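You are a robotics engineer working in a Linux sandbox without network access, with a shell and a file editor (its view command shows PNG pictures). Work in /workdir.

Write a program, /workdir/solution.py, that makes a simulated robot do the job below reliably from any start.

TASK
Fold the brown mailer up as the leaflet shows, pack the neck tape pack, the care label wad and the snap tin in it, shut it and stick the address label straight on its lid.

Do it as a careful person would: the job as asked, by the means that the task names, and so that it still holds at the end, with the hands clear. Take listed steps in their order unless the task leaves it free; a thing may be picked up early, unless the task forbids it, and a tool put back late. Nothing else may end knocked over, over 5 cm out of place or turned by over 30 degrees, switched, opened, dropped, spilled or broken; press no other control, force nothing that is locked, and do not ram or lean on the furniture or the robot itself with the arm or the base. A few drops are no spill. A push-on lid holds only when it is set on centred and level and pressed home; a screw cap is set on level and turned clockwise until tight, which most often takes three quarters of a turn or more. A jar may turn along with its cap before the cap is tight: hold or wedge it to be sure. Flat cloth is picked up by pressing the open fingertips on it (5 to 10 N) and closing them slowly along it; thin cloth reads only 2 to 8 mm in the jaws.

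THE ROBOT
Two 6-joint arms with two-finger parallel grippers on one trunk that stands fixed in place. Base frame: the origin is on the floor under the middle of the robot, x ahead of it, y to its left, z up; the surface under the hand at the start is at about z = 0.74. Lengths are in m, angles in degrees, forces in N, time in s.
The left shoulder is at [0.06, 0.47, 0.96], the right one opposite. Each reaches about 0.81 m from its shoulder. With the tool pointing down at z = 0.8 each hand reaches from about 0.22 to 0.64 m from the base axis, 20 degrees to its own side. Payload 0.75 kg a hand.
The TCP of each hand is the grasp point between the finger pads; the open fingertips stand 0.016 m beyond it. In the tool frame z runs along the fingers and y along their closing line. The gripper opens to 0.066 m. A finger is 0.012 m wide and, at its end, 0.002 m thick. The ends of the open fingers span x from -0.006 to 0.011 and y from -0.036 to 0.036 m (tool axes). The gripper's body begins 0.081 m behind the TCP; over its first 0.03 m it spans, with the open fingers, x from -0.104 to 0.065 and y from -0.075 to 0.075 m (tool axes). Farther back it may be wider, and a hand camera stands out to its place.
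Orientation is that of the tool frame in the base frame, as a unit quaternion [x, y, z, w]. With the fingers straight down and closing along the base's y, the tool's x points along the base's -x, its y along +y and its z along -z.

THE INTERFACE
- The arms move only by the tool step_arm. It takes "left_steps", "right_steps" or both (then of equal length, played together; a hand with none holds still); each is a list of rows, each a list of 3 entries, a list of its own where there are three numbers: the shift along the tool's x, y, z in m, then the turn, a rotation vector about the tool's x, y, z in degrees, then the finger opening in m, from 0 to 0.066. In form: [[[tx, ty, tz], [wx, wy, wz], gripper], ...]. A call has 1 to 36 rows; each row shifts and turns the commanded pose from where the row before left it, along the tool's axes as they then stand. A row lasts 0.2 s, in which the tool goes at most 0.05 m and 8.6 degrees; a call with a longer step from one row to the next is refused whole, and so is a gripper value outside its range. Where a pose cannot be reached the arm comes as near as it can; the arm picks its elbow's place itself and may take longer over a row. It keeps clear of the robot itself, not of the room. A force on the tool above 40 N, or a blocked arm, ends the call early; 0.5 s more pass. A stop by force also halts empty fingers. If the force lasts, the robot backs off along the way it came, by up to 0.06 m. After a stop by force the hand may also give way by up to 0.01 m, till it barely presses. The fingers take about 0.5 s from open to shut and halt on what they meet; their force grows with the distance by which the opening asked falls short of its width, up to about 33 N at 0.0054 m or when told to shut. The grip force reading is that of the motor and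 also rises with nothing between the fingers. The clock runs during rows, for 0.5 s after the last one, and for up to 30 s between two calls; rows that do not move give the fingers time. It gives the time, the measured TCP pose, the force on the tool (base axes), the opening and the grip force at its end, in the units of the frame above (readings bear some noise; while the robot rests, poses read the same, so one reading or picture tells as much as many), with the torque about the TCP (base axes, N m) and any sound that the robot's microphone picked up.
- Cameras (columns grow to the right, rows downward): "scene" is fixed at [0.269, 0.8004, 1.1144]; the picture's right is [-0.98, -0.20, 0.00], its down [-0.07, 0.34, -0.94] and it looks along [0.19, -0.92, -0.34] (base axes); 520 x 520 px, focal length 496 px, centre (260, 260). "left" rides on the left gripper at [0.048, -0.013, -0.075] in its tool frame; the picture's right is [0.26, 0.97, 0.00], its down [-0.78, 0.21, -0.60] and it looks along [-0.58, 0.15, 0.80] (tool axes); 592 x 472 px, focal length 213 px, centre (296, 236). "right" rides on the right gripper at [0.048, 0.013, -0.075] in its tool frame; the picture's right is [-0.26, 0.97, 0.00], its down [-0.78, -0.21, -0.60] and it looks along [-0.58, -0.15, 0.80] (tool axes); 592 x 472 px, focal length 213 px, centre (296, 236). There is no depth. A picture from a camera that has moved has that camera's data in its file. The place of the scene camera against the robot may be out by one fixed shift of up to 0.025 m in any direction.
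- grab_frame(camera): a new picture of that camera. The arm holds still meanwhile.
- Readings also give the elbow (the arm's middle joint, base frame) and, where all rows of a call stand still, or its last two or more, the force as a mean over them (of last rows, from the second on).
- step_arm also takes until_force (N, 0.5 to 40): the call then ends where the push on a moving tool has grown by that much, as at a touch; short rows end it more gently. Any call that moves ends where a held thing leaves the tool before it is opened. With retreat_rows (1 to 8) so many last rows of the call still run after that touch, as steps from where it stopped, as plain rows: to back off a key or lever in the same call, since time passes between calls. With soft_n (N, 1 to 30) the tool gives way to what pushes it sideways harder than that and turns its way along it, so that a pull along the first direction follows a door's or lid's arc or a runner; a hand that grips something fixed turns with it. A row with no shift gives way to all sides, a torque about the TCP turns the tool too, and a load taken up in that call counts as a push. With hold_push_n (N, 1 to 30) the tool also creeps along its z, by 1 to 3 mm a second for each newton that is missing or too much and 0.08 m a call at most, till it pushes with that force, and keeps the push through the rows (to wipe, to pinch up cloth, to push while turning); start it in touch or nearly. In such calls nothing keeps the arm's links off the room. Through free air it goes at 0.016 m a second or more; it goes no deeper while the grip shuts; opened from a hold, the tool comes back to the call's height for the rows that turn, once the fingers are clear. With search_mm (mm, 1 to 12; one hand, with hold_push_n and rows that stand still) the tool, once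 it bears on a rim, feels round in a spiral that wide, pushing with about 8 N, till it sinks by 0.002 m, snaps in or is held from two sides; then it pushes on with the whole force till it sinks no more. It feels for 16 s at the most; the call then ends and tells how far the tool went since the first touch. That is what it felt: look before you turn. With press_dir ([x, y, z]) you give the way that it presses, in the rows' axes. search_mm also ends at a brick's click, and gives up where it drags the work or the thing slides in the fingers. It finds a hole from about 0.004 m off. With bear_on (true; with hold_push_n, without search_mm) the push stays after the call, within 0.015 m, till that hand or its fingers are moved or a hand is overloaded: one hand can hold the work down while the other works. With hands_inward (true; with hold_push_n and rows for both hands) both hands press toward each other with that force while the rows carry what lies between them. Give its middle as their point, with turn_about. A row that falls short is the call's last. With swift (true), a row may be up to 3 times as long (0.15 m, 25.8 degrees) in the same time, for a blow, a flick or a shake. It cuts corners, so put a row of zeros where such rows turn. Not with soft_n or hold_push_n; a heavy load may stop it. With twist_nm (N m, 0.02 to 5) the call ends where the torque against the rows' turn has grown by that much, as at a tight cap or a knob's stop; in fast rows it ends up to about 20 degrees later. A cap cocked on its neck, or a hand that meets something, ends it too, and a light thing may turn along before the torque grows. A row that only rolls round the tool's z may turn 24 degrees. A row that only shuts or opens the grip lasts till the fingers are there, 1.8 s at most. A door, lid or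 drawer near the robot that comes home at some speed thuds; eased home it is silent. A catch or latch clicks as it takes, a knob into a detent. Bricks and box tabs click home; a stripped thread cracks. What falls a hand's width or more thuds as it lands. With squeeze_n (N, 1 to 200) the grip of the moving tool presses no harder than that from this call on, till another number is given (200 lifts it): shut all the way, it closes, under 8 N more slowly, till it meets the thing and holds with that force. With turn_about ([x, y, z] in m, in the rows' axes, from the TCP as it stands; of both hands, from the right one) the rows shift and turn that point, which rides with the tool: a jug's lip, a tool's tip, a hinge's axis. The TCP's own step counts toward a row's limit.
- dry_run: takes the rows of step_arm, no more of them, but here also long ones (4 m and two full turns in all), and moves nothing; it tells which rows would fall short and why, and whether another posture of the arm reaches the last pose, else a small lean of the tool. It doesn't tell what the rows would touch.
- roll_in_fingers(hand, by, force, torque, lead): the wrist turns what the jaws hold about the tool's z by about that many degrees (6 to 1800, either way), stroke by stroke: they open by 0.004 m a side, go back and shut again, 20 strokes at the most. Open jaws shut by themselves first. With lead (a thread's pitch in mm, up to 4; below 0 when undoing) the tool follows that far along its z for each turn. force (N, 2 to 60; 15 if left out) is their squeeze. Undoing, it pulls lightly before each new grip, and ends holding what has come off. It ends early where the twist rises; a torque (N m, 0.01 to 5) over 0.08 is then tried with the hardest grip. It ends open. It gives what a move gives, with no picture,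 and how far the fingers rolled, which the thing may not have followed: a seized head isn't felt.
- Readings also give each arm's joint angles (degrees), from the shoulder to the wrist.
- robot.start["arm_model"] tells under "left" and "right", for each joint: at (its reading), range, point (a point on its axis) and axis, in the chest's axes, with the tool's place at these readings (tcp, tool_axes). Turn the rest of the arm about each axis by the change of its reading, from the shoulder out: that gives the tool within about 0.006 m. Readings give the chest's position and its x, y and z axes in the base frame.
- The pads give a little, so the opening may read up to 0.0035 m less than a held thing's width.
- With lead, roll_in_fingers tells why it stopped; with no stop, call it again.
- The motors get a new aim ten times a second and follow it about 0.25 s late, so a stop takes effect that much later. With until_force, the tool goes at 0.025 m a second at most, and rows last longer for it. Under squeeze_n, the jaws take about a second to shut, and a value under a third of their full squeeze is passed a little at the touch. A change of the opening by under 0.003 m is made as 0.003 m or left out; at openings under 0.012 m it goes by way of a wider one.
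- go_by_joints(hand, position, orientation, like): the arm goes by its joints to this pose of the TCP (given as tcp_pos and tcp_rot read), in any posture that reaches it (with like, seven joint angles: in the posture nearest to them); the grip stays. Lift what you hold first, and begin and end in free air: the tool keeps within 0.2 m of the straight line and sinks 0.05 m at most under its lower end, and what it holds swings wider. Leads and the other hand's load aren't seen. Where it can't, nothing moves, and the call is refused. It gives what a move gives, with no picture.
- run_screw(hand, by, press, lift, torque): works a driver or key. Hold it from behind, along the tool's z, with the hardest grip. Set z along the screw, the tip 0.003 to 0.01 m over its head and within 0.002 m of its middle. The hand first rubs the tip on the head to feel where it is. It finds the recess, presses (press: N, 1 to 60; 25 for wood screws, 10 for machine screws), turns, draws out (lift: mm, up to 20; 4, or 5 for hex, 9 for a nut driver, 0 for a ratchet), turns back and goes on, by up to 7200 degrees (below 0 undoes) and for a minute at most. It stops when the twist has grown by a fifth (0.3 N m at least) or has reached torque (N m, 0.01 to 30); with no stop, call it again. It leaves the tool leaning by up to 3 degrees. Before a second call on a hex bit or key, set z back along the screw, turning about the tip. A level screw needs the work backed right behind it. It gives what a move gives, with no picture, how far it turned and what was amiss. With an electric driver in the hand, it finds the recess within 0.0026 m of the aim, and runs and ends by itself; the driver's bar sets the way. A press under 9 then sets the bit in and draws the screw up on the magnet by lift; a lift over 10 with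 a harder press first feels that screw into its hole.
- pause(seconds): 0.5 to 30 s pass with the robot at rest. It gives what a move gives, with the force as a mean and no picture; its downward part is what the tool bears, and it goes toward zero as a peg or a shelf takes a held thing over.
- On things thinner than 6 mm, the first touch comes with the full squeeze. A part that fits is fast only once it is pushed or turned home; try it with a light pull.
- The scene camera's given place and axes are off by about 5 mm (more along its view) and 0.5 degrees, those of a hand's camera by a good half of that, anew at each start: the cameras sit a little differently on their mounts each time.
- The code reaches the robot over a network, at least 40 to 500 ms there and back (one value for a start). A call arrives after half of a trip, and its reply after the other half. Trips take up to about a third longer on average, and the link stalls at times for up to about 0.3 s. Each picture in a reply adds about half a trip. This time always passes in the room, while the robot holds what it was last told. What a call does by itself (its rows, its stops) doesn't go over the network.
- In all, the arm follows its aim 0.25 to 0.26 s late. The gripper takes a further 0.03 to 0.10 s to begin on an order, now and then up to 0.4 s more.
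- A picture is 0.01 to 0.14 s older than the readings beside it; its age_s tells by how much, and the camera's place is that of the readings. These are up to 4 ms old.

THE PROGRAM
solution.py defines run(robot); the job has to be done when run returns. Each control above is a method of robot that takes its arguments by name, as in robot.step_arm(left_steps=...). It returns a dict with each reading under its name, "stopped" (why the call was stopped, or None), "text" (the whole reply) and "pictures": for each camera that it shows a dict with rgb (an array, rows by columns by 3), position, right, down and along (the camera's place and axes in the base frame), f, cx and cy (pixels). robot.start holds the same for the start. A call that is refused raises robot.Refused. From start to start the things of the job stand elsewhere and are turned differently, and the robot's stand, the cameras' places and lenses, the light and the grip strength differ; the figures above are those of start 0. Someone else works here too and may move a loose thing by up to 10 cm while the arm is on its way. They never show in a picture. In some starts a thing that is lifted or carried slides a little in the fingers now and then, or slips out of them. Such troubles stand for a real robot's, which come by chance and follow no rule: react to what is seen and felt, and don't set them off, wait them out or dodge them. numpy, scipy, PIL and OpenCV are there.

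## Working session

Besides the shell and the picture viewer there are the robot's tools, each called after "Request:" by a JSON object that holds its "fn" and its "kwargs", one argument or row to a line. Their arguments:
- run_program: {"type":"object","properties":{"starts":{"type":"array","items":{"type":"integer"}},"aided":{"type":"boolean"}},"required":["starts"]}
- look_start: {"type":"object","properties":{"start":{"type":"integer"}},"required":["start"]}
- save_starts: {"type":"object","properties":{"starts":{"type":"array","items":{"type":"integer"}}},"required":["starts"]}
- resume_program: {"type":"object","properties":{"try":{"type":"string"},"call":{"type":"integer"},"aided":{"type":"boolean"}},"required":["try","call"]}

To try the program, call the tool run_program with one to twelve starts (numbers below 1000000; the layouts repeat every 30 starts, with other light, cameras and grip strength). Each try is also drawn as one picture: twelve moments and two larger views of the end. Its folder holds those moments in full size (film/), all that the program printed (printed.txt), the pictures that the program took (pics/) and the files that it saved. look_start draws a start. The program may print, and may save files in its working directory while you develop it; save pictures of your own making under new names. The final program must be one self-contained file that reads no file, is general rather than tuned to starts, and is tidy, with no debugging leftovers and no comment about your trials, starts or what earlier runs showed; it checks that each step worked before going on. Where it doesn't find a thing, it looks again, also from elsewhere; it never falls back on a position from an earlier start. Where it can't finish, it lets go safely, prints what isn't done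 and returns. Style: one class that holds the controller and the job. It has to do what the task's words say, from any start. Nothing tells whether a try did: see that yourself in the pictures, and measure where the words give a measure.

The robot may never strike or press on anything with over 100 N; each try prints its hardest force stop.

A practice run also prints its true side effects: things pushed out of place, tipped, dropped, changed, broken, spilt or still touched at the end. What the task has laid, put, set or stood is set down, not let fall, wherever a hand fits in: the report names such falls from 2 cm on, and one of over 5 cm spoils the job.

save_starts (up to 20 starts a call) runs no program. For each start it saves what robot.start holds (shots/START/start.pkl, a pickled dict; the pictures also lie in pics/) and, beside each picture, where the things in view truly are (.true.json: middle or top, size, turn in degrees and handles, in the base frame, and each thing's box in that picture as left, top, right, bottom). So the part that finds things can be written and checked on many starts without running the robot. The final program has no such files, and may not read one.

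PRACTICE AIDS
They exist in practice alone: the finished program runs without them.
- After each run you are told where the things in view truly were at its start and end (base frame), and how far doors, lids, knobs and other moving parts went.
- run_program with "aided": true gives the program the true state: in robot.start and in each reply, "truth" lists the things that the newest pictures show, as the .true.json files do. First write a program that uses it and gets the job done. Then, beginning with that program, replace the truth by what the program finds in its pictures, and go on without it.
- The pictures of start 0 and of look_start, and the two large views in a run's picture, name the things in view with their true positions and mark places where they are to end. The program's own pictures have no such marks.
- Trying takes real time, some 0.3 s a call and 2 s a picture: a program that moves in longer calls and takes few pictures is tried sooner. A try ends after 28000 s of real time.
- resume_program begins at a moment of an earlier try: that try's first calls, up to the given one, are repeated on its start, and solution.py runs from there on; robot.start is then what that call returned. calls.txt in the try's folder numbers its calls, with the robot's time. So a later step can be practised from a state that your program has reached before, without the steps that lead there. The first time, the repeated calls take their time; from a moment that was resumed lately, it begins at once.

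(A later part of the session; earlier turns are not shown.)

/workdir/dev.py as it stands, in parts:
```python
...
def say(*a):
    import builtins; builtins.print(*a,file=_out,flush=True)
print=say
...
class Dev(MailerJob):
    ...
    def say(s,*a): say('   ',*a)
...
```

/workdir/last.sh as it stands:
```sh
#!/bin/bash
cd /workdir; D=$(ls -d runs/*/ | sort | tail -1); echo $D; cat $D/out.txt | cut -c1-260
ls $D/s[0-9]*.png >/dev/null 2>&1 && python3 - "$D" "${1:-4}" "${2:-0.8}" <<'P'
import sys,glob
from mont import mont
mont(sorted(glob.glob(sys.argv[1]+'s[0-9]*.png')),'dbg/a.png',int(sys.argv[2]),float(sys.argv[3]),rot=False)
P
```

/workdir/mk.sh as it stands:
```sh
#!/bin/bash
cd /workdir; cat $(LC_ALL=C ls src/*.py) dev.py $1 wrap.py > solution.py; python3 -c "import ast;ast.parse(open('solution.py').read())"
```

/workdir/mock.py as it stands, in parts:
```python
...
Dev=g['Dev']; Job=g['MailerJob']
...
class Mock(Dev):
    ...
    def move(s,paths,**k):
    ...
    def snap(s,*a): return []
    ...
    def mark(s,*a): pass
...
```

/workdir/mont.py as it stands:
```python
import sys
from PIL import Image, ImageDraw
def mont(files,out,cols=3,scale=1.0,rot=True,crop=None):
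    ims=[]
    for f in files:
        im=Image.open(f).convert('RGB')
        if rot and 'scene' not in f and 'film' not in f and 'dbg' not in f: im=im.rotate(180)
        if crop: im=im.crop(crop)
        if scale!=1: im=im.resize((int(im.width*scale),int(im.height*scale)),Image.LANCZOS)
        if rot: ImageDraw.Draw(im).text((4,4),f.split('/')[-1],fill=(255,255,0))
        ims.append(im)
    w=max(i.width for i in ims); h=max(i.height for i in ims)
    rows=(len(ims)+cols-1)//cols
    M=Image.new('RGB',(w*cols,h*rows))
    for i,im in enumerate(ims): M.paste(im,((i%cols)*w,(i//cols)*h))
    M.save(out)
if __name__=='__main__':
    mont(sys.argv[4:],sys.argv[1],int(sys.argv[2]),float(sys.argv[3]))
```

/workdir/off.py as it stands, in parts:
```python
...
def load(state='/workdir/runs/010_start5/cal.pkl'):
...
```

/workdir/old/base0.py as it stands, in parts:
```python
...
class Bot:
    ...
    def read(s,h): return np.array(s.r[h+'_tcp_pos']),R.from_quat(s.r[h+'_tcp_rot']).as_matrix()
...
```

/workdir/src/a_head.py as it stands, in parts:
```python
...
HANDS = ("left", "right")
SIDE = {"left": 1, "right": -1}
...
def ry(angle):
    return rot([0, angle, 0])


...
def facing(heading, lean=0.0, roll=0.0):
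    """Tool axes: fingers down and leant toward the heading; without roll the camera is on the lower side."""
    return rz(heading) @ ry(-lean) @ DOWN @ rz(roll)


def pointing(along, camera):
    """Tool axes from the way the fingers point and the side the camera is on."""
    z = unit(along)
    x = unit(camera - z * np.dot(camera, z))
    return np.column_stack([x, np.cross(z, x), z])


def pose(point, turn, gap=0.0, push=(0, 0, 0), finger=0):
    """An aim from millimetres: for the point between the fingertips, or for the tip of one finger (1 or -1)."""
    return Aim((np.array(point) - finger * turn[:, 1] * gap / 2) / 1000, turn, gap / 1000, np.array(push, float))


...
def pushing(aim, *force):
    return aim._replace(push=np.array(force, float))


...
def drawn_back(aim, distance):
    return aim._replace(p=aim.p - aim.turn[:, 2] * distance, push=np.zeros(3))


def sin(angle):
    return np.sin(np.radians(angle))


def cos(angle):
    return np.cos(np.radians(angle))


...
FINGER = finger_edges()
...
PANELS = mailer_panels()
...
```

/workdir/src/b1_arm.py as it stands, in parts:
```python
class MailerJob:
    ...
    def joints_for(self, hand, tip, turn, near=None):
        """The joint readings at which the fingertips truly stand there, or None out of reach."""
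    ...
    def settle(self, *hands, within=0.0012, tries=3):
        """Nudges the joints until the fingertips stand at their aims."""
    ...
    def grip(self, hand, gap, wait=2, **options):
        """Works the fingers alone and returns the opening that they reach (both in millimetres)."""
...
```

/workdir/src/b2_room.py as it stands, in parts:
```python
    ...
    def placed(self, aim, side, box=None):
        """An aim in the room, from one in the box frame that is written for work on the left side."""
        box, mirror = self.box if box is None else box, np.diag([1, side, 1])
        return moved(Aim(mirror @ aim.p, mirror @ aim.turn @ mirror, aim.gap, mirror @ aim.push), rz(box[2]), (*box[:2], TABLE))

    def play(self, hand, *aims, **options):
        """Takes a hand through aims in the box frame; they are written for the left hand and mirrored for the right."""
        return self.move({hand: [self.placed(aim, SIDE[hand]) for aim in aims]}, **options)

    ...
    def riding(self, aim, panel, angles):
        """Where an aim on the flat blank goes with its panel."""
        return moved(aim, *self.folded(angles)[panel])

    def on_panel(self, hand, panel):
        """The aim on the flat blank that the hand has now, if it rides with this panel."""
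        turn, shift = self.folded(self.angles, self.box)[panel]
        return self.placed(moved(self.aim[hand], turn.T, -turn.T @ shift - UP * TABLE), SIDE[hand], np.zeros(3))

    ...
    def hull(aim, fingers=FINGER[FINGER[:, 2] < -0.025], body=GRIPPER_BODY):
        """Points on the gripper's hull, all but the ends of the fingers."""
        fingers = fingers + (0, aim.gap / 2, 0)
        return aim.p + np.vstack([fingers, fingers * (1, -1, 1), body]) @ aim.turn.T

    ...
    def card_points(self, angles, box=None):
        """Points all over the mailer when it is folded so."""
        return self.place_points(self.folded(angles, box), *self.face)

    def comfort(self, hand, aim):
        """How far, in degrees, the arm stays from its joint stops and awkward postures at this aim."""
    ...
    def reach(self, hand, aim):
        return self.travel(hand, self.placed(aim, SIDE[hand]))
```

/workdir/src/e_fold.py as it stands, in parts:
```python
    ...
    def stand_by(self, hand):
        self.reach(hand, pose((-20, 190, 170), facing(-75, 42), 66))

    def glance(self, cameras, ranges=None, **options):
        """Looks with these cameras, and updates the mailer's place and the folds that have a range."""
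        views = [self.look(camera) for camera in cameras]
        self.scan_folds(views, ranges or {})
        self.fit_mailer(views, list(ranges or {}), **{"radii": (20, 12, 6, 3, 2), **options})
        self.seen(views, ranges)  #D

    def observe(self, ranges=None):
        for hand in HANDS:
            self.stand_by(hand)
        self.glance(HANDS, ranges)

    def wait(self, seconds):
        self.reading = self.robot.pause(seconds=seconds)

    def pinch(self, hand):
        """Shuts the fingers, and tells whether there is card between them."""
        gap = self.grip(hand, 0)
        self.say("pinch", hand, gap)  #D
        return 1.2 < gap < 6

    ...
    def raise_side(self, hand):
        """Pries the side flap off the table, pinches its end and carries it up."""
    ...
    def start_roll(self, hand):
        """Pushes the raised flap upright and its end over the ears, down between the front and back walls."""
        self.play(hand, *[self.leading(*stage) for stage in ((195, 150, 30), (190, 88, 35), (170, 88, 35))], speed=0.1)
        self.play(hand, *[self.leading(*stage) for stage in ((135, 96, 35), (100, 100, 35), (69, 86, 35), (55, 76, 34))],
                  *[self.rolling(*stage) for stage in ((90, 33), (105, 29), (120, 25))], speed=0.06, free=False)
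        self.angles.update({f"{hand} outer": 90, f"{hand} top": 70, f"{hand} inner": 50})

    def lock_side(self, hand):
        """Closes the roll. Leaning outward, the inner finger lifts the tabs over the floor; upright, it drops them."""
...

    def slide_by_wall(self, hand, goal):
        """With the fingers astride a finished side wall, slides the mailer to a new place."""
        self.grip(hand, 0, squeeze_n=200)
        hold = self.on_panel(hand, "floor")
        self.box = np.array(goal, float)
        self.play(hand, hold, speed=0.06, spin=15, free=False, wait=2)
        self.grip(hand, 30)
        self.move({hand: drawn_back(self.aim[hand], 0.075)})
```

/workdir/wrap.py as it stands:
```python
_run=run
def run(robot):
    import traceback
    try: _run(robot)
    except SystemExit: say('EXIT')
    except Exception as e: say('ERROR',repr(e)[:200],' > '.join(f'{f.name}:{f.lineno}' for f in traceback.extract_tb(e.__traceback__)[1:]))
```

View /workdir/dbg/a.png

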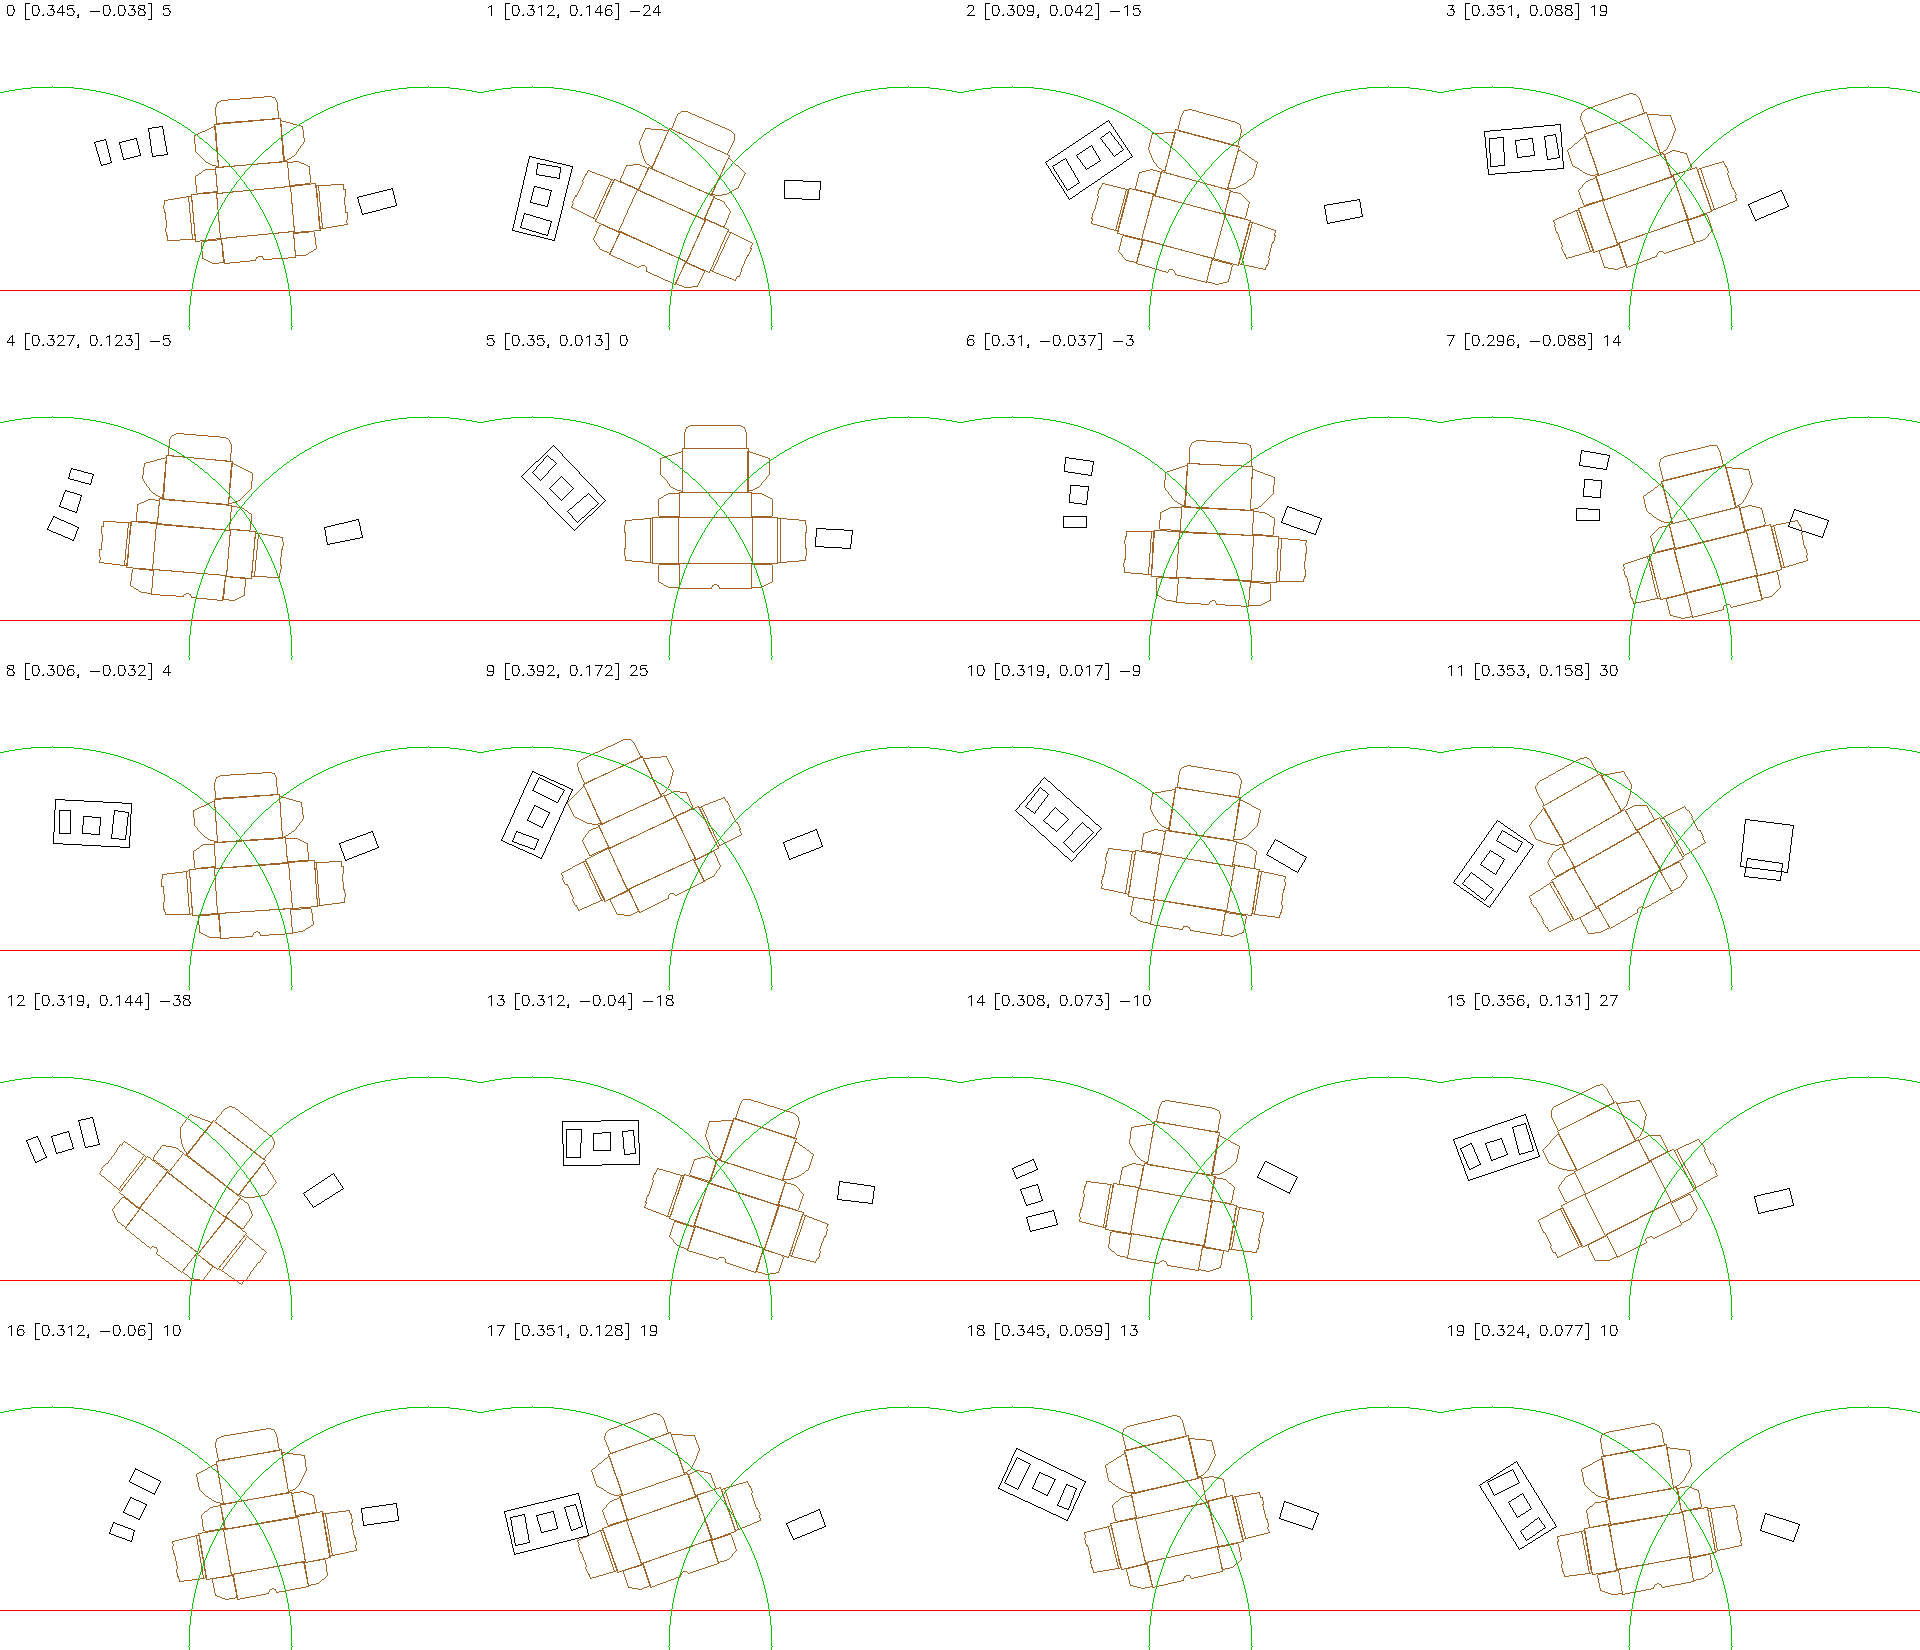

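```bash
cd /workdir && python3 - <<'E'
s=open('src/e_fold.py').read()
i=s.index('    def slide_by_wall')
s=s[:i]+'''    def hold_wall(self, hand):
        """Clamps a finished side wall between the fingers."""
        astride = pose((-4, 90, 30), facing(-90, 0, -90), 40)
        self.reach(hand, drawn_back(astride, 0.065))
        self.play(hand, astride, speed=0.06)
        self.settle(hand)
        gap = self.grip(hand, 0, squeeze_n=200)
        self.say("wall", hand, gap)  #D
        return 6.5 < gap < 11.5

    def slide(self, hands, goal):
        """Slides the mailer to a new place with the hands that are on it."""
        holds = {hand: self.on_panel(hand, "floor") for hand in hands}
        self.box = np.array(goal, float)
        self.move({hand: self.placed(hold, SIDE[hand]) for hand, hold in holds.items()}, speed=0.06, spin=15, free=False, wait=2)

    def leave_wall(self, hand):
        self.grip(hand, 34)
        self.move({hand: drawn_back(self.aim[hand], 0.075)})
'''
open('src/e_fold.py','w').write(s)
E
cat > e36.py <<'E'
def run(robot):
    j=Dev(robot,'/workdir/runs/064_start5/left.pkl'); L,R='left','right'
    say(j.hold_wall(L)); j.snap('held',R)
    j.move({L:pushing(j.aim[L],0,0,-5)},free=False)
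    if not j.raise_side(R): return
    j.snap('rest',L,R); j.mark('side')
    j.start_roll(R); j.snap('120',R,L); j.mark('r120')
    j.slide(HANDS,(0.33,0.02,0)); j.snap('moved',R,L)
    j.leave_wall(L); j.stand_by(L); j.snap('left off',L)
    say(j.lock_side(R)); j.snap('locked',L); j.mark('locked')
    j.grip(R,0,squeeze_n=200); j.slide([R],(0.33,0.02,0)); j.leave_wall(R); j.observe({'lid':(-50,0)}); j.mark('right')
E
python3 mock.py e36.py && ./mk.sh e36.py
```

```text
  line 3>hold_wall `self.play(hand, astride, speed=0.06)` left left wing=4
  line 4 left lid=3
  line 5>raise_side `self.play(hand, fork(250, 40), fork(245, 6), speed=0.08)` right obst=8
  line 7>start_roll `self.play(hand, *[self.leading(*stage) for stage in ((135, 9` right right inner=4
  line 8>slide `self.move({hand: self.placed(hold, SIDE[hand]) for hand, hol` left lid=3
  line 8>slide `self.move({hand: self.placed(hold, SIDE[hand]) for hand, hol` right other=1 lid=4
  line 9>leave_wall `self.move({hand: drawn_back(self.aim[hand], 0.075)})` left lid=9
  line 10>lock_side `self.play(hand, self.rolling(135, 15, 48), self.rolling(150,` right right wing=13
mock ok
```

```bash
cd /workdir && sed -i 's/astride = pose((-4, 90, 30), facing(-90, 0, -90), 40)/astride = pose((-12, 90, 30), ry(-6) @ facing(-90, 0, -90), 40)/' src/e_fold.py && python3 mock.py e36.py && ./mk.sh e36.py
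```

```text
  line 5>raise_side `self.play(hand, fork(250, 40), fork(245, 6), speed=0.08)` right obst=8
  line 7>start_roll `self.play(hand, *[self.leading(*stage) for stage in ((135, 9` right right inner=4
  line 8>slide `self.move({hand: self.placed(hold, SIDE[hand]) for hand, hol` right other=1 lid=4
  line 10>lock_side `self.play(hand, self.rolling(135, 15, 48), self.rolling(150,` right right wing=13
mock ok
```

Request:
{"fn": "resume_program", "kwargs": {
  "try": "064_start5",
  "call": 256,
  "aided": true
}}

```text
start 5: the program ran to its end; ended at 600 s after 52 calls; force stops 0; side effects: none; picture: runs/065_start5/film.png
truly, at the start (base frame, m): brown mailer middle [0.35, 0.013, 0.741], turned -90.0 degrees; neck tape pack middle [0.432, 0.344, 0.756], turned 131.0 degrees; brown mailer inside top [0.354, 0.013, 0.743], turned -90.0 degrees; care label wad middle [0.531, 0.441, 0.757], turned 138.0 degrees; snap tin middle [0.48, 0.397, 0.757], turned 134.0 degrees; address label middle [0.355, -0.283, 0.816], turned -94.0 degrees; brown mailer front wall middle [0.263, 0.013, 0.741], turned to 0.0 degrees (shut 90.0, open 0.0); brown mailer right front ear middle [0.263, -0.102, 0.741], turned to -0.0 degrees (shut 90.0, open 0.0); trim board middle [0.481, 0.392, 0.744], turned 134.0 degrees; brown mailer right outer wall middle [0.35, -0.112, 0.741], turned to -0.0 degrees (shut 90.0, open 0.0); brown mailer left front ear middle [0.264, 0.128, 0.741], turned to -0.0 degrees (shut 90.0, open 0.0); brown mailer right wall top middle [0.35, -0.147, 0.741], turned to 0.0 degrees (shut 90.0, open 0.0); brown mailer back wall middle [0.439, 0.013, 0.741], turned to -0.0 degrees (shut 90.0, open 0.0); brown mailer left outer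 wall middle [0.351, 0.138, 0.741], turned to -0.0 degrees (shut 90.0, open 0.0); brown mailer right back ear middle [0.437, -0.102, 0.741], turned to 0.0 degrees (shut 90.0, open 0.0); brown mailer right inner wall middle [0.35, -0.181, 0.741], turned to 0.0 degrees (shut 90.0, open 0.0)
truly, at the end (base frame, m): brown mailer middle [0.332, 0.022, 0.741], turned -91.0 degrees; neck tape pack middle [0.432, 0.344, 0.756], turned 131.0 degrees; brown mailer inside top [0.336, 0.022, 0.743], turned -91.0 degrees; address label middle [0.355, -0.283, 0.816], turned -94.0 degrees; brown mailer left lid wing middle [0.411, 0.126, 0.856], turned to 14.6 degrees (shut 90.0, open 0.0); brown mailer right lid wing middle [0.414, -0.084, 0.854], turned to 0.3 degrees (shut 90.0, open 0.0); brown mailer left wall top middle [0.333, 0.113, 0.805], turned to 81.5 degrees (shut 90.0, open 0.0); brown mailer right wall top middle [0.331, -0.068, 0.805], turned to 80.7 degrees (shut 90.0, open 0.0); brown mailer left outer wall middle [0.333, 0.116, 0.773], turned to 89.6 degrees (shut 90.0, open 0.0); brown mailer left front ear middle [0.301, 0.113, 0.772], turned to 89.5 degrees (shut 90.0, open 0.0); brown mailer left inner wall middle [0.333, 0.109, 0.775], turned to 97.8 degrees (shut 90.0, open 0.0); brown mailer right outer wall middle [0.331, -0.071, 0.773], turned to 89.6 degrees (shut 90.0, open 0.0); brown mailer right inner wall middle [0.331, -0.064, 0.775], turned to 98.6 degrees (shut 90.0, open 0.0); brown mailer left back ear middle [0.365, 0.112, 0.772], turned to 89.5 degrees (shut 90.0, open 0.0); brown mailer right back ear middle [0.363, -0.068, 0.772], turned to 89.5 degrees (shut 90.0, open 0.0); label feeder middle [0.416, -0.287, 0.777], turned -94.0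 degrees
truly, parts that move: brown mailer front wall turns from 90 (shut) to 0 (open) degrees: 0 at the start, 0 to 89.1 on the way, 89.1 at the end; brown mailer right front ear turns from 90 (shut) to 0 (open) degrees: -0 at the start, -0 to 90 on the way, 89.5 at the end; brown mailer right outer wall turns from 90 (shut) to 0 (open) degrees: -0 at the start, -0 to 90.4 on the way, 89.6 at the end; brown mailer left front ear turns from 90 (shut) to 0 (open) degrees: -0 at the start, -0 to 89.9 on the way, 89.5 at the end; brown mailer right wall top turns from 90 (shut) to 0 (open) degrees: 0 at the start, -0.8 to 98.1 on the way, 80.7 at the end; brown mailer back wall turns from 90 (shut) to 0 (open) degrees: -0 at the start, -0 to 89.1 on the way, 89.1 at the end; brown mailer left outer wall turns from 90 (shut) to 0 (open) degrees: -0 at the start, -0 to 90.3 on the way, 89.6 at the end; brown mailer right back ear turns from 90 (shut) to 0 (open) degrees: 0 at the start, 0 to 90 on the way, 89.5 at the end
```

```bash
cd /workdir && ./last.sh 4 0.7
```

```text
runs/065_start5/
    wall left 8.4
True
[262] held box [0.329, 0.145, 0.742] 0 t0 F=89 B=88 L=-27 lfe=90 lbe=90 rfe=85 rbe=87? lo=90 lt=81 li=100 lw=15 | l[-10.7  90.7  29. ] F[-2  1  2] r[ -28.8 -181.6  163.8] F[-1 -3  1]
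[265] see box [0.329, 0.145, 0.741] 0 t0 F=89 B=88 L=-27 lfe=90 lbe=90? rfe=85 rbe=87 lo=90 lt=81 li=100 lw=15 | l[-11.   89.3  28.9] F[ 4 -1  9] r[  -3.3 -212.6   48.1] F[-6 -8  1]
      fit [331.4 147.2   0.4] {}
[273] see box [0.328, 0.148, 0.741] 0 t0 F=89 B=88 L=-27? lfe=90 lbe=90 rfe=85 rbe=87 lo=90 lt=81 li=100 ri=16 lw=15 | l[-11.2  90.1  29. ] F[ 0  2 13] r[   1.3 -191.5   71.4] F[ 5  8 -2]
      fit [330.7 149.3   0.4] {'right inner': 16.2}
    pinch right 2.5
[278] raised box [0.327, 0.146, 0.743] 1 t1 F=89 B=88? L=-27? lfe=90 lbe=90 rfe=89 rbe=89 lo=90 lt=81 li=99 ro=84 rt=-1 ri=10 lw=15? | l[-11.9  88.4  29. ] F[ 1  1 12] r[  0.8 -97.7 113.3] F[ -8 -19  -2]
[283] rest box [0.327, 0.147, 0.741] 1 t0 F=89 B=88 L=-27 lfe=90 lbe=90 rfe=86? rbe=87? lo=90 lt=81 li=99 ro=49? rt=1 ri=18 lw=15 | l[-11.9  88.3  28.9] F[ 1  0 11] r[  -6.2 -142.7  159.3] F[ 0 -1 -5]
MARK side call 283 t 556.6
[287] 120 box [0.328, 0.147, 0.741] 1 t0 F=89 B=88? L=-27? lfe=90 lbe=90 rfe=90 rbe=90 lo=90 lt=81 li=99 ro=90 rt=76 ri=42 lw=15? | l[-11.9  88.8  28.6] F[-1  0 15] r[  0.4 -73.7  42.8] F[ -5 -14   6]
MARK r120 call 287 t 563.6
[290] moved box [0.328, 0.02, 0.741] 0 t0 F=89? B=88? L=-27? lfe=90 lbe=90 rfe=89 rbe=89 lo=90 lt=82 li=99 ro=88 rt=82 ri=36 lw=15? | l[-10.9  91.4  28.3] F[-4 11  9] r[ -3.7 -73.1  42. ] F[ 5  7 -3]
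[294] left off box [0.328, 0.02, 0.741] 0 t0 F=89 B=88 L=-27 lfe=90? lbe=90? rfe=89 rbe=89 lo=90? lt=81? li=98? ro=87 rt=82 ri=36 lw=15 | l[-20.9 189.5 173.9] F[ 7 -3 -1] r[ -3.5 -73.9  43.5] F[ 2  4 -3]
  STOP 296 step_arm stopped in row 15 (right hand): the held thing left the tool; the commanded pose is now the measured one
[298] lifted box [0.331, 0.019, 0.742] 0 t0 F=89 B=88 L=-27 lfe=90? lbe=90? rfe=90 rbe=90 lo=90? lt=81? li=98? ro=90 rt=79 ri=100 lw=15 | l[-22.  190.1 173.4] F[-2 -1 -1] r[ -1.7 -90.7  25.6] F[ 2  6 -2]
  text 299 heard: click, click
True
[300] locked box [0.332, 0.023, 0.741] -1 t0 F=89 B=89 L=-27 lfe=90? lbe=90? rfe=90 rbe=90 lo=90? lt=81? li=98? ro=90 rt=80 ri=99 lw=15 | l[-21.7 189.9 173.8] F[-1 -1 -1] r[  1.4 -85.4  33.9] F[ 4  9 -3]
MARK locked call 300 t 587.2
[308] see box [0.332, 0.022, 0.741] -1 t0 F=89? B=89? L=-27? lfe=90 lbe=90 rfe=90 rbe=90 lo=90 lt=82 li=98 ro=90 rt=81 ri=99 lw=15 | l[-25.5 187.  173.3] F[-1  0  1] r[ -20.2 -194.8  176.6] F[ 6  5 -1]
      fit [334.3  23.3  -0.2] {'lid': -26.8}
MARK right call 308 t 599.5
```

View /workdir/dbg/a.png

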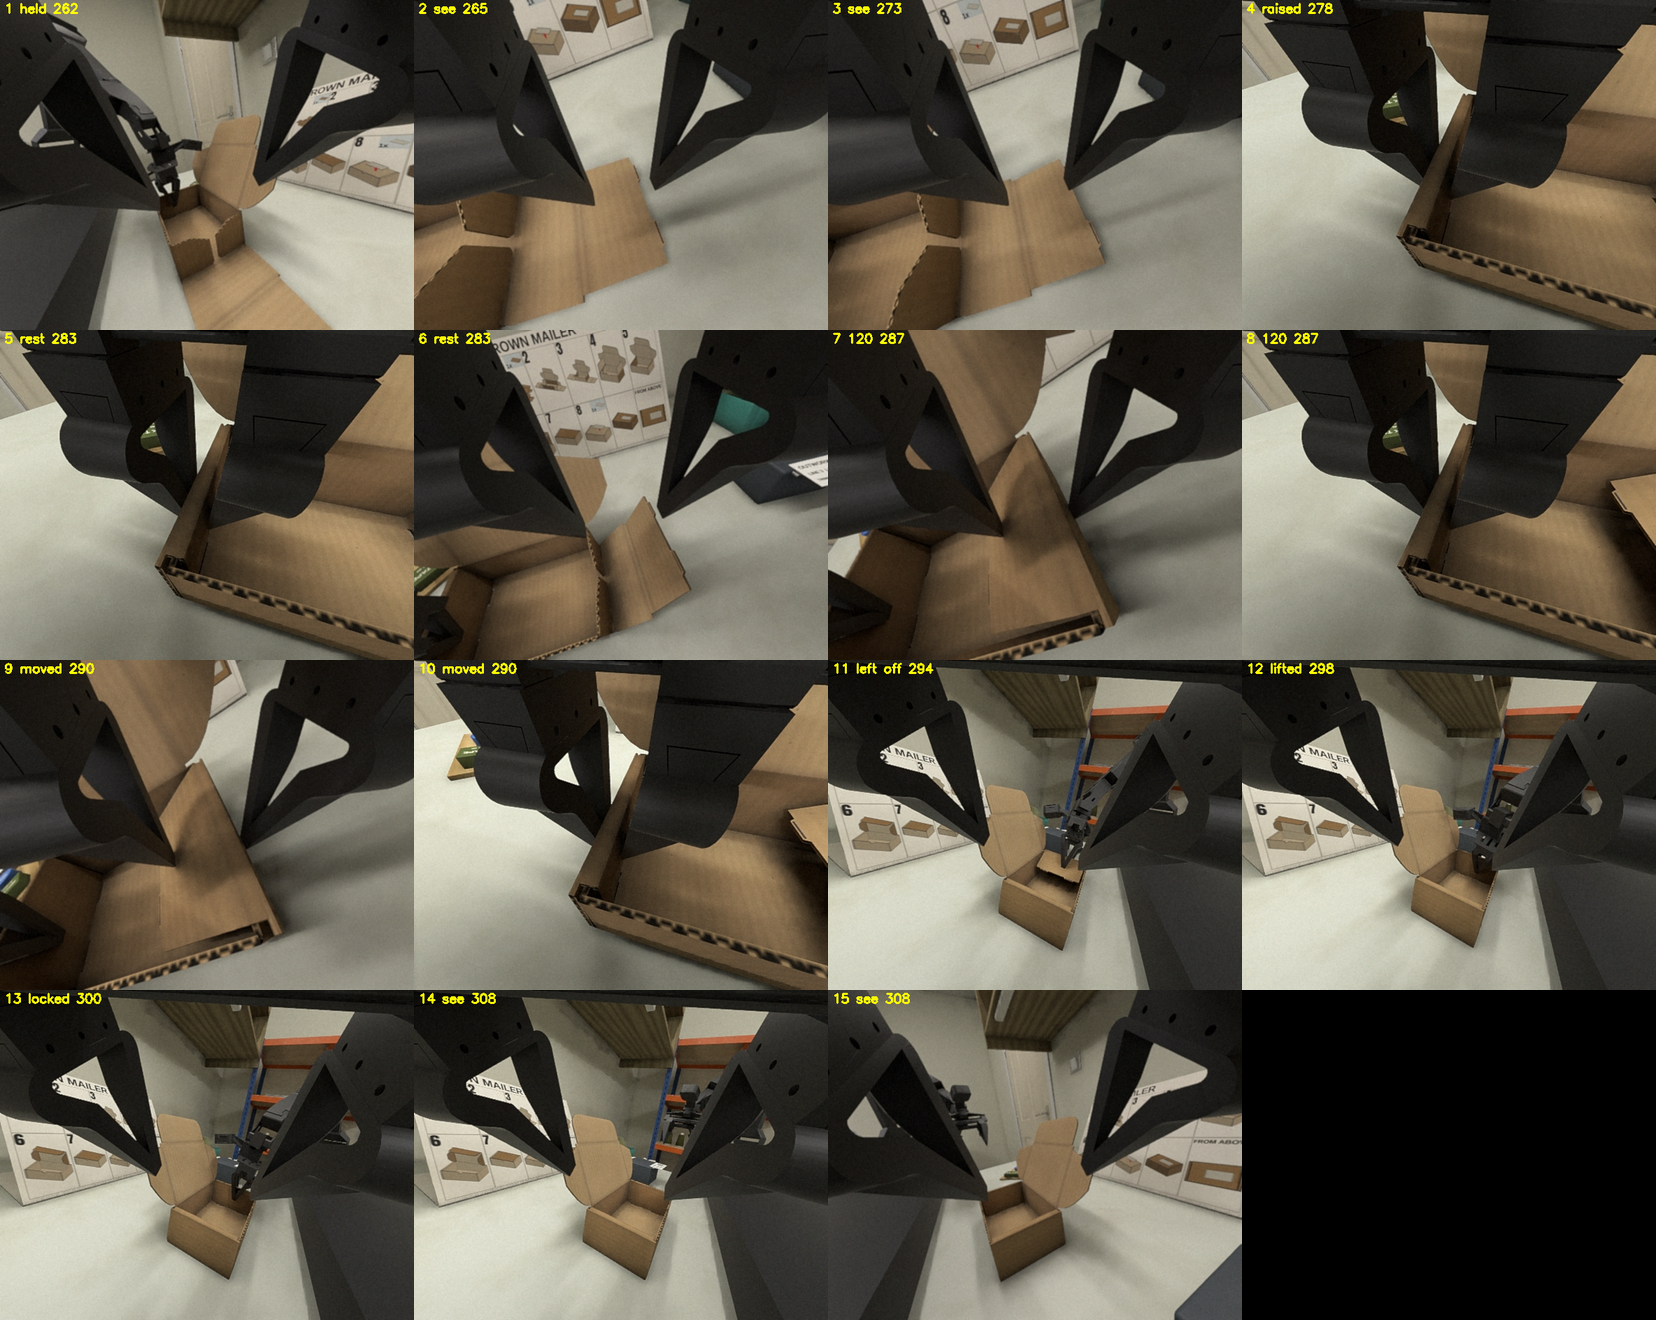

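```bash
cd /workdir && cat > srch.py <<'E'
from off import load
import numpy as np, itertools
from scipy.spatial import cKDTree
g,_=load(); globals().update({k:v for k,v in g.items() if not k.startswith('_') and k not in('print','say')})
class R0: start={}; Refused=Exception
j=g['Dev'](R0(),'/workdir/runs/065_start5/right.pkl'); j.obstacles=cKDTree([[9,9,9]])
TRAY={'lid':-27,'back':89,'front':89,**{f'{h} {n}':a for h in HANDS for n,a in (('outer',90),('top',81),('inner',99),('front ear',90),('back ear',90))}}
names=list(PANELS); _c={}
def tree(angles,skip):
    k=(tuple(sorted(angles.items())),skip)
    if k not in _c:
        P=j.card_points(angles); m=np.array([names[i] not in skip for i in j.face[1]]); _c[k]=(cKDTree(P[m]),j.face[1][m])
    return _c[k]
def clear(aim,angles,skip=()):
    t,o=tree(angles,skip); d,i=t.query(j.hull(aim,FINGER)); return d.min()*1000,names[o[i[d.argmin()]]]
def ease(aims,hand,boxes):
    e=99
    for b in boxes:
        q0=None
        for a in aims:
            a=j.placed(a,SIDE[hand],np.array(b,float)); e=min(e,j.comfort(hand,a))
            if e<0: return e
            q=j.joints_for(hand,a.p,a.turn)
            if q0 is not None and abs(q-q0).max()>90: return -3
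            q0=q
    return e
def apart(a,b): return cKDTree(j.hull(a,FINGER)).query(j.hull(b,FINGER)*(1,-1,1))[0].min()*1000
E
cat > t3.py <<'E'
from srch import *
B=[(0.31,y,yaw) for y in(0,) for yaw in(-4,4)]
print('wing')
for tuck in (0,68):
  res=[]
  for lid,b0,b1,cam,top in itertools.product((-27,-12),(0,20,40,60,80),(0,15,30,45,60,75,90),(1,-1),(110,)):
    A=[];c=(99,'')
    for th in np.linspace(0,top,6):
        b=np.interp(th,(0,top),(b0,b1)); an={**TRAY,'lid':lid,'tuck':tuck,'left wing':th}
        a=j.riding(pose((188,122,1.5),pointing((-sin(b),-cos(b),0),cam*np.array([-cos(b),sin(b),0])),0),'left wing',an); A.append(a)
        c=min(c,clear(a._replace(gap=0.003),an,('left wing',)))
    e=ease(A,'left',B)
    res.append((min(c[0],e),c,e,lid,b0,b1,cam))
  for r in sorted(res)[::-1][:6]: print(tuck,r[1][1],np.round([r[1][0],*r[2:]]))
print('tuck')
for wing in (10,60,95):
  res=[]
  for lid,b0,b1,cam,top in itertools.product((-27,-12),(-20,0,20,40,60,80),(-20,0,20,40,60),(1,-1),(115,)):
    A=[];c=(99,'')
    for th in np.linspace(0,top,6):
        b=np.interp(th,(0,top),(b0,b1)); an={**TRAY,'lid':lid,'tuck':th,'left wing':wing}
        a=j.riding(pose((271,58,1.5),pointing((-sin(b),-cos(b),0),cam*np.array([-cos(b),sin(b),0])),0),'tuck',an); A.append(a)
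        c=min(c,clear(a._replace(gap=0.003),an,('tuck',)))
    e=ease(A,'left',B)
    res.append((min(c[0],e),c,e,lid,b0,b1,cam))
  for r in sorted(res)[::-1][:6]: print(wing,r[1][1],np.round([r[1][0],*r[2:]]))
E
python3 t3.py
```

```text
wing
0 lid [ 33.  28. -27.  60.  45.   1.]
0 lid [ 33.  28. -12.  60.  60.   1.]
0 tuck [ 27.  35. -12.  80.  60.   1.]
0 tuck [ 27.  34. -12.  80.  45.   1.]
0 lid [ 34.  27. -27.  60.  30.   1.]
0 lid [ 33.  27. -27.  60.  60.   1.]
68 tuck [ 25.  20. -27.  80.  15.   1.]
68 tuck [ 17.  27. -27.  60.  30.   1.]
68 tuck [ 16.  22. -12.  80.  30.   1.]
68 tuck [ 16.  20. -27.  80.  30.   1.]
68 tuck [ 31.  15. -27.  60.  15.   1.]
68 lid [ 29.  14. -27.  80.   0.   1.]
tuck
10 left wing [ 17.  17. -27.  40.  20.  -1.]
10 left wing [ 17.  17. -27.  20.  20.  -1.]
10 left wing [ 17.  17. -27.   0.  20.  -1.]
10 left wing [ 17.  12. -12.  20.  20.  -1.]
10 left wing [ 17.  12. -12.   0.  20.  -1.]
10 left wing [ 10.  17. -27. -20.  20.  -1.]
60 left wing [  2.  21. -27.  40. -20.  -1.]
60 left wing [  2.  26. -12.  40. -20.  -1.]
60 left wing [  2.  23. -12. -20. -20.  -1.]
60 left wing [  2.  19. -27. -20. -20.  -1.]
60 left wing [  2.  21. -27.  20. -20.  -1.]
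60 left wing [  2.  26. -12.  20. -20.  -1.]
95 left wing [  2.  21. -27.   0. -20.  -1.]
95 left wing [  2.  19. -27. -20. -20.  -1.]
95 left wing [  2.  11. -27.  60. -20.  -1.]
95 left wing [  2.  26. -12.   0. -20.  -1.]
95 left wing [  2.  23. -12. -20. -20.  -1.]
95 left wing [  2.  12. -12.  20.  20.  -1.]
```

```bash
cd /workdir && cat > t3.py <<'E'
from srch import *
res=[]
for x in (0.31,0.325):
 B=[(x,y,yaw) for y in(-0.03,0.03) for yaw in(-4,4)]
 for u,w,t,roll in itertools.product((-35,-25,-15),(25,35,45),(0,-8,-16,-24),(90,-90)):
    a=pose((u,90,w),ry(t)@facing(-90,0,roll),40); A=[a,drawn_back(a,0.065)]
    c=min(clear(b,{**TRAY,'lid':l,'tuck':tk,'left wing':wg},('left top','left inner','left outer','left front ear','left back ear')) for b in A for l in(-30,-18) for tk,wg in ((115,10),(70,60),(70,98)))
    e=ease(A,'left',B); res.append((min(c[0],e),c,e,x*1000,u,w,t,roll))
for r in sorted(res)[::-1][:12]: print(r[1][1],np.round([r[1][0],*r[2:]]))
E
python3 t3.py
```

```text
front [ 12.  31. 325. -25.  45. -16.  90.]
front [ 12.  30. 310. -25.  45. -16.  90.]
front [  9.  28. 310. -15.  45. -24. -90.]
front [  9.  28. 325. -15.  45. -24. -90.]
left wing [  9.  31. 325. -15.  45. -16.  90.]
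left wing [  9.  31. 310. -15.  45. -16.  90.]
front [  9.  35. 310. -35.  45.  -8.  90.]
front [  9.  34. 325. -35.  45.  -8.  90.]
left wing [  8.  32. 310. -25.  35.   0.  90.]
left wing [  8.  30. 325. -25.  35.   0.  90.]
left wing [  7.  35. 310. -25.  45.  -8.  90.]
left wing [  7.  34. 325. -25.  45.  -8.  90.]
```

```bash
cd /workdir && python3 - <<'E'
s=open('src/e_fold.py').read()
s=s.replace('''    def hold_wall(self, hand):
        """Clamps a finished side wall between the fingers."""
        astride = pose((-12, 90, 30), ry(-6) @ facing(-90, 0, -90), 40)
''','''    def hold_wall(self, hand):
        """Clamps a finished side wall between the fingers."""
        astride = pose((-22, 90, 40), ry(-16) @ facing(-90, 0, 90), 36)
''')
open('src/e_fold.py','w').write(s)
open('src/f_lid.py','w').write('''
    # ---------------------------------------------------------------- lid flaps and shutting

    def bend_flap(self, hand, flap, spot, skews, camera, angle):
        """Pinches a flap of the lid and turns it inward; it springs back to a good half of the angle."""
        name = flap if flap == "tuck" else f"{hand} {flap}"

        def hold(fold, gap=0.0):
            skew = np.interp(fold, (0, 110), skews)
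            turn = pointing((-sin(skew), -cos(skew), 0), camera * np.array([-cos(skew), sin(skew), 0]))
            panel = name.replace("right", "left")
            return self.riding(pose((*spot, 1.5), turn, gap), panel, {**self.angles, panel: fold})

        start = hold(self.angles[name], 40)
        self.reach(hand, drawn_back(start, 0.05))
        self.play(hand, start, speed=0.08)
        if not self.pinch(hand):
            return False
        self.play(hand, *map(hold, np.linspace(self.angles[name], angle, 7)), speed=0.06, free=False, wait=10)
        self.snap(name, hand)  #D
        self.angles[name] = 0.56 * angle
        self.play(hand, *map(hold, np.linspace(angle, self.angles[name], 4)), speed=0.06, free=False)
        self.grip(hand, 24)
        self.move({hand: drawn_back(self.aim[hand], 0.05)})
        return True

    def crimp_wing(self, hand, angle):
        """Pushes a wing over and squeezes it against the lid, with one finger behind the lid."""
        def squeeze(fold, radius=40.0, play=0.0):
            v, w = 81.6 + radius * cos(fold) + 1.5 * sin(fold), 1.5 + radius * sin(fold) - 1.5 * cos(fold)
            turn = pointing((-sin(20), -cos(20), 0), np.array([-1.0, 0, 0]))
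            return self.riding(pose((186, v + 2, w), turn, w + play, finger=np.sign(turn[2, 1])), "lid", self.angles)

        start = squeeze(self.angles[f"{hand} wing"] - 22, play=22)
        self.reach(hand, drawn_back(start, 0.03))
        self.play(hand, start, *[squeeze(fold, play=12) for fold in np.linspace(self.angles[f"{hand} wing"], 118, 5)],
                  speed=0.05, free=False)
        self.snap("pushed", hand)  #D
        self.play(hand, *map(squeeze, np.linspace(122, angle, 6)), speed=0.02, free=False, wait=2)
        self.say("crimp", self.reading[f"{hand}_finger_gap"], self.aim[hand].gap)  #D
        self.wait(10)
        self.snap("crimped", hand)  #D
        self.play(hand, *[squeeze(fold, play=8) for fold in (150, 135, 120, 100, 80)], speed=0.05, free=False)
        self.move({hand: drawn_back(self.aim[hand], 0.04)})
        self.angles[f"{hand} wing"] = 0.595 * angle
''')
E
cat > e37.py <<'E'
def run(robot):
    j=Dev(robot,'/workdir/runs/065_start5/right.pkl'); L,R='left','right'
    say(j.hold_wall(R)); j.slide([R],(0.315,0.0,0)); j.move({R:pushing(j.aim[R],0,0,-4)},free=False)
    j.stand_by(L); j.glance([L],{'lid':(-45,-10),'tuck':(-10,20),'left wing':(0,30)})
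    assert j.bend_flap(L,'tuck',(271,58),(25,20),-1,115)
    j.stand_by(L); j.glance([L],{'lid':(-45,-10),'tuck':(40,90),'left wing':(0,30)}); j.mark('tuck')
    assert j.bend_flap(L,'wing',(186,122),(55,25),1,105)
    j.snap('bent',L); j.mark('bent')
    j.crimp_wing(L,158)
    j.stand_by(L); j.glance([L],{'lid':(-45,-10),'tuck':(40,90),'left wing':(60,120)}); j.mark('lwing')
E
python3 mock.py e37.py && ./mk.sh e37.py
```

```text
  line 3>hold_wall `self.play(hand, astride, speed=0.06)` right plinth=8
  line 3>slide `self.move({hand: self.placed(hold, SIDE[hand]) for hand, hol` right plinth=-3
  line 3 right plinth=-3
mock ok
```

```bash
cd /workdir && sed -i 's/astride = pose((-22, 90, 40), ry(-16)/astride = pose((-25, 90, 41), ry(-10)/' src/e_fold.py && python3 mock.py e37.py && ./mk.sh e37.py
```

```text
mock ok
```

Request:
{"fn": "resume_program", "kwargs": {
  "try": "065_start5",
  "call": 308,
  "aided": true
}}

```text
start 5: the program ran to its end; ended at 693 s after 39 calls; force stops 0; side effects: tp box right side is still touched; tp box right inner is still touched; picture: runs/066_start5/film.png
truly, at the start (base frame, m): brown mailer middle [0.35, 0.013, 0.741], turned -90.0 degrees; neck tape pack middle [0.432, 0.344, 0.756], turned 131.0 degrees; brown mailer inside top [0.354, 0.013, 0.743], turned -90.0 degrees; care label wad middle [0.531, 0.441, 0.757], turned 138.0 degrees; snap tin middle [0.48, 0.397, 0.757], turned 134.0 degrees; address label middle [0.355, -0.283, 0.816], turned -94.0 degrees; brown mailer front wall middle [0.263, 0.013, 0.741], turned to 0.0 degrees (shut 90.0, open 0.0); brown mailer right front ear middle [0.263, -0.102, 0.741], turned to -0.0 degrees (shut 90.0, open 0.0); trim board middle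 [0.481, 0.392, 0.744], turned 134.0 degrees; brown mailer right outer wall middle [0.35, -0.112, 0.741], turned to -0.0 degrees (shut 90.0, open 0.0); brown mailer left front ear middle [0.264, 0.128, 0.741], turned to -0.0 degrees (shut 90.0, open 0.0); brown mailer right wall top middle [0.35, -0.147, 0.741], turned to 0.0 degrees (shut 90.0, open 0.0); brown mailer back wall middle [0.439, 0.013, 0.741], turned to -0.0 degrees (shut 90.0, open 0.0); brown mailer left outer wall middle [0.351, 0.138, 0.741], turned to -0.0 degrees (shut 90.0, open 0.0); brown mailer right back ear middle [0.437, -0.102, 0.741], turned to 0.0 degrees (shut 90.0, open 0.0); brown mailer right inner wall middle [0.35, -0.181, 0.741], turned to 0.0 degrees (shut 90.0, open 0.0)
truly, at the end (base frame, m): brown mailer middle [0.311, 0.0, 0.742], turned -91.0 degrees; brown mailer inside top [0.315, 0.0, 0.743], turned -91.0 degrees; address label middle [0.355, -0.283, 0.816], turned -94.0 degrees; brown mailer right front ear middle [0.278, -0.09, 0.772], turned to 89.5 degrees (shut 90.0, open 0.0); brown mailer right wall top middle [0.31, -0.091, 0.805], turned to 81.1 degrees (shut 90.0, open 0.0); brown mailer right inner wall middle [0.31, -0.087, 0.775], turned to 99.2 degrees (shut 90.0, open 0.0); brown mailer right outer wall middle [0.31, -0.094, 0.773], turned to 89.7 degrees (shut 90.0, open 0.0); brown mailer right back ear middle [0.341, -0.091, 0.772], turned to 89.5 degrees (shut 90.0, open 0.0); brown mailer front wall middle [0.254, 0.0, 0.773], turned to 89.5 degrees (shut 90.0, open 0.0); brown mailer right lid wing middle [0.393, -0.107, 0.853], turned to 0.3 degrees (shut 90.0, open 0.0); brown mailer back wall middle [0.367, -0.001, 0.773], turned to 89.9 degrees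 (shut 90.0, open 0.0); brown mailer lid middle [0.394, -0.001, 0.853], turned to -29.1 degrees (shut 90.0, open 0.0); brown mailer left lid wing middle [0.375, 0.079, 0.864], turned to 95.4 degrees (shut 90.0, open 0.0); brown mailer left wall top middle [0.312, 0.09, 0.806], turned to 81.5 degrees (shut 90.0, open 0.0); brown mailer left inner wall middle [0.312, 0.086, 0.775], turned to 97.8 degrees (shut 90.0, open 0.0); brown mailer left front ear middle [0.28, 0.09, 0.772], turned to 89.5 degrees (shut 90.0, open 0.0)
truly, parts that move: brown mailer front wall turns from 90 (shut) to 0 (open) degrees: 0 at the start, 0 to 89.5 on the way, 89.5 at the end; brown mailer right front ear turns from 90 (shut) to 0 (open) degrees: -0 at the start, -0 to 90 on the way, 89.5 at the end; brown mailer right outer wall turns from 90 (shut) to 0 (open) degrees: -0 at the start, -0 to 90.4 on the way, 89.7 at the end; brown mailer left front ear turns from 90 (shut) to 0 (open) degrees: -0 at the start, -0 to 89.5 on the way, 89.5 at the end; brown mailer right wall top turns from 90 (shut) to 0 (open) degrees: 0 at the start, -0.8 to 98.1 on the way, 81.1 at the end; brown mailer back wall turns from 90 (shut) to 0 (open) degrees: -0 at the start, -0 to 90.5 on the way, 89.9 at the end; brown mailer left outer wall turns from 90 (shut) to 0 (open) degrees: -0 at the start, -0 to 90.3 on the way, 89.6 at the end; brown mailer right back ear turns from 90 (shut) to 0 (open) degrees: 0 at the start, 0 to 90 on the way, 89.5 at the end
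```

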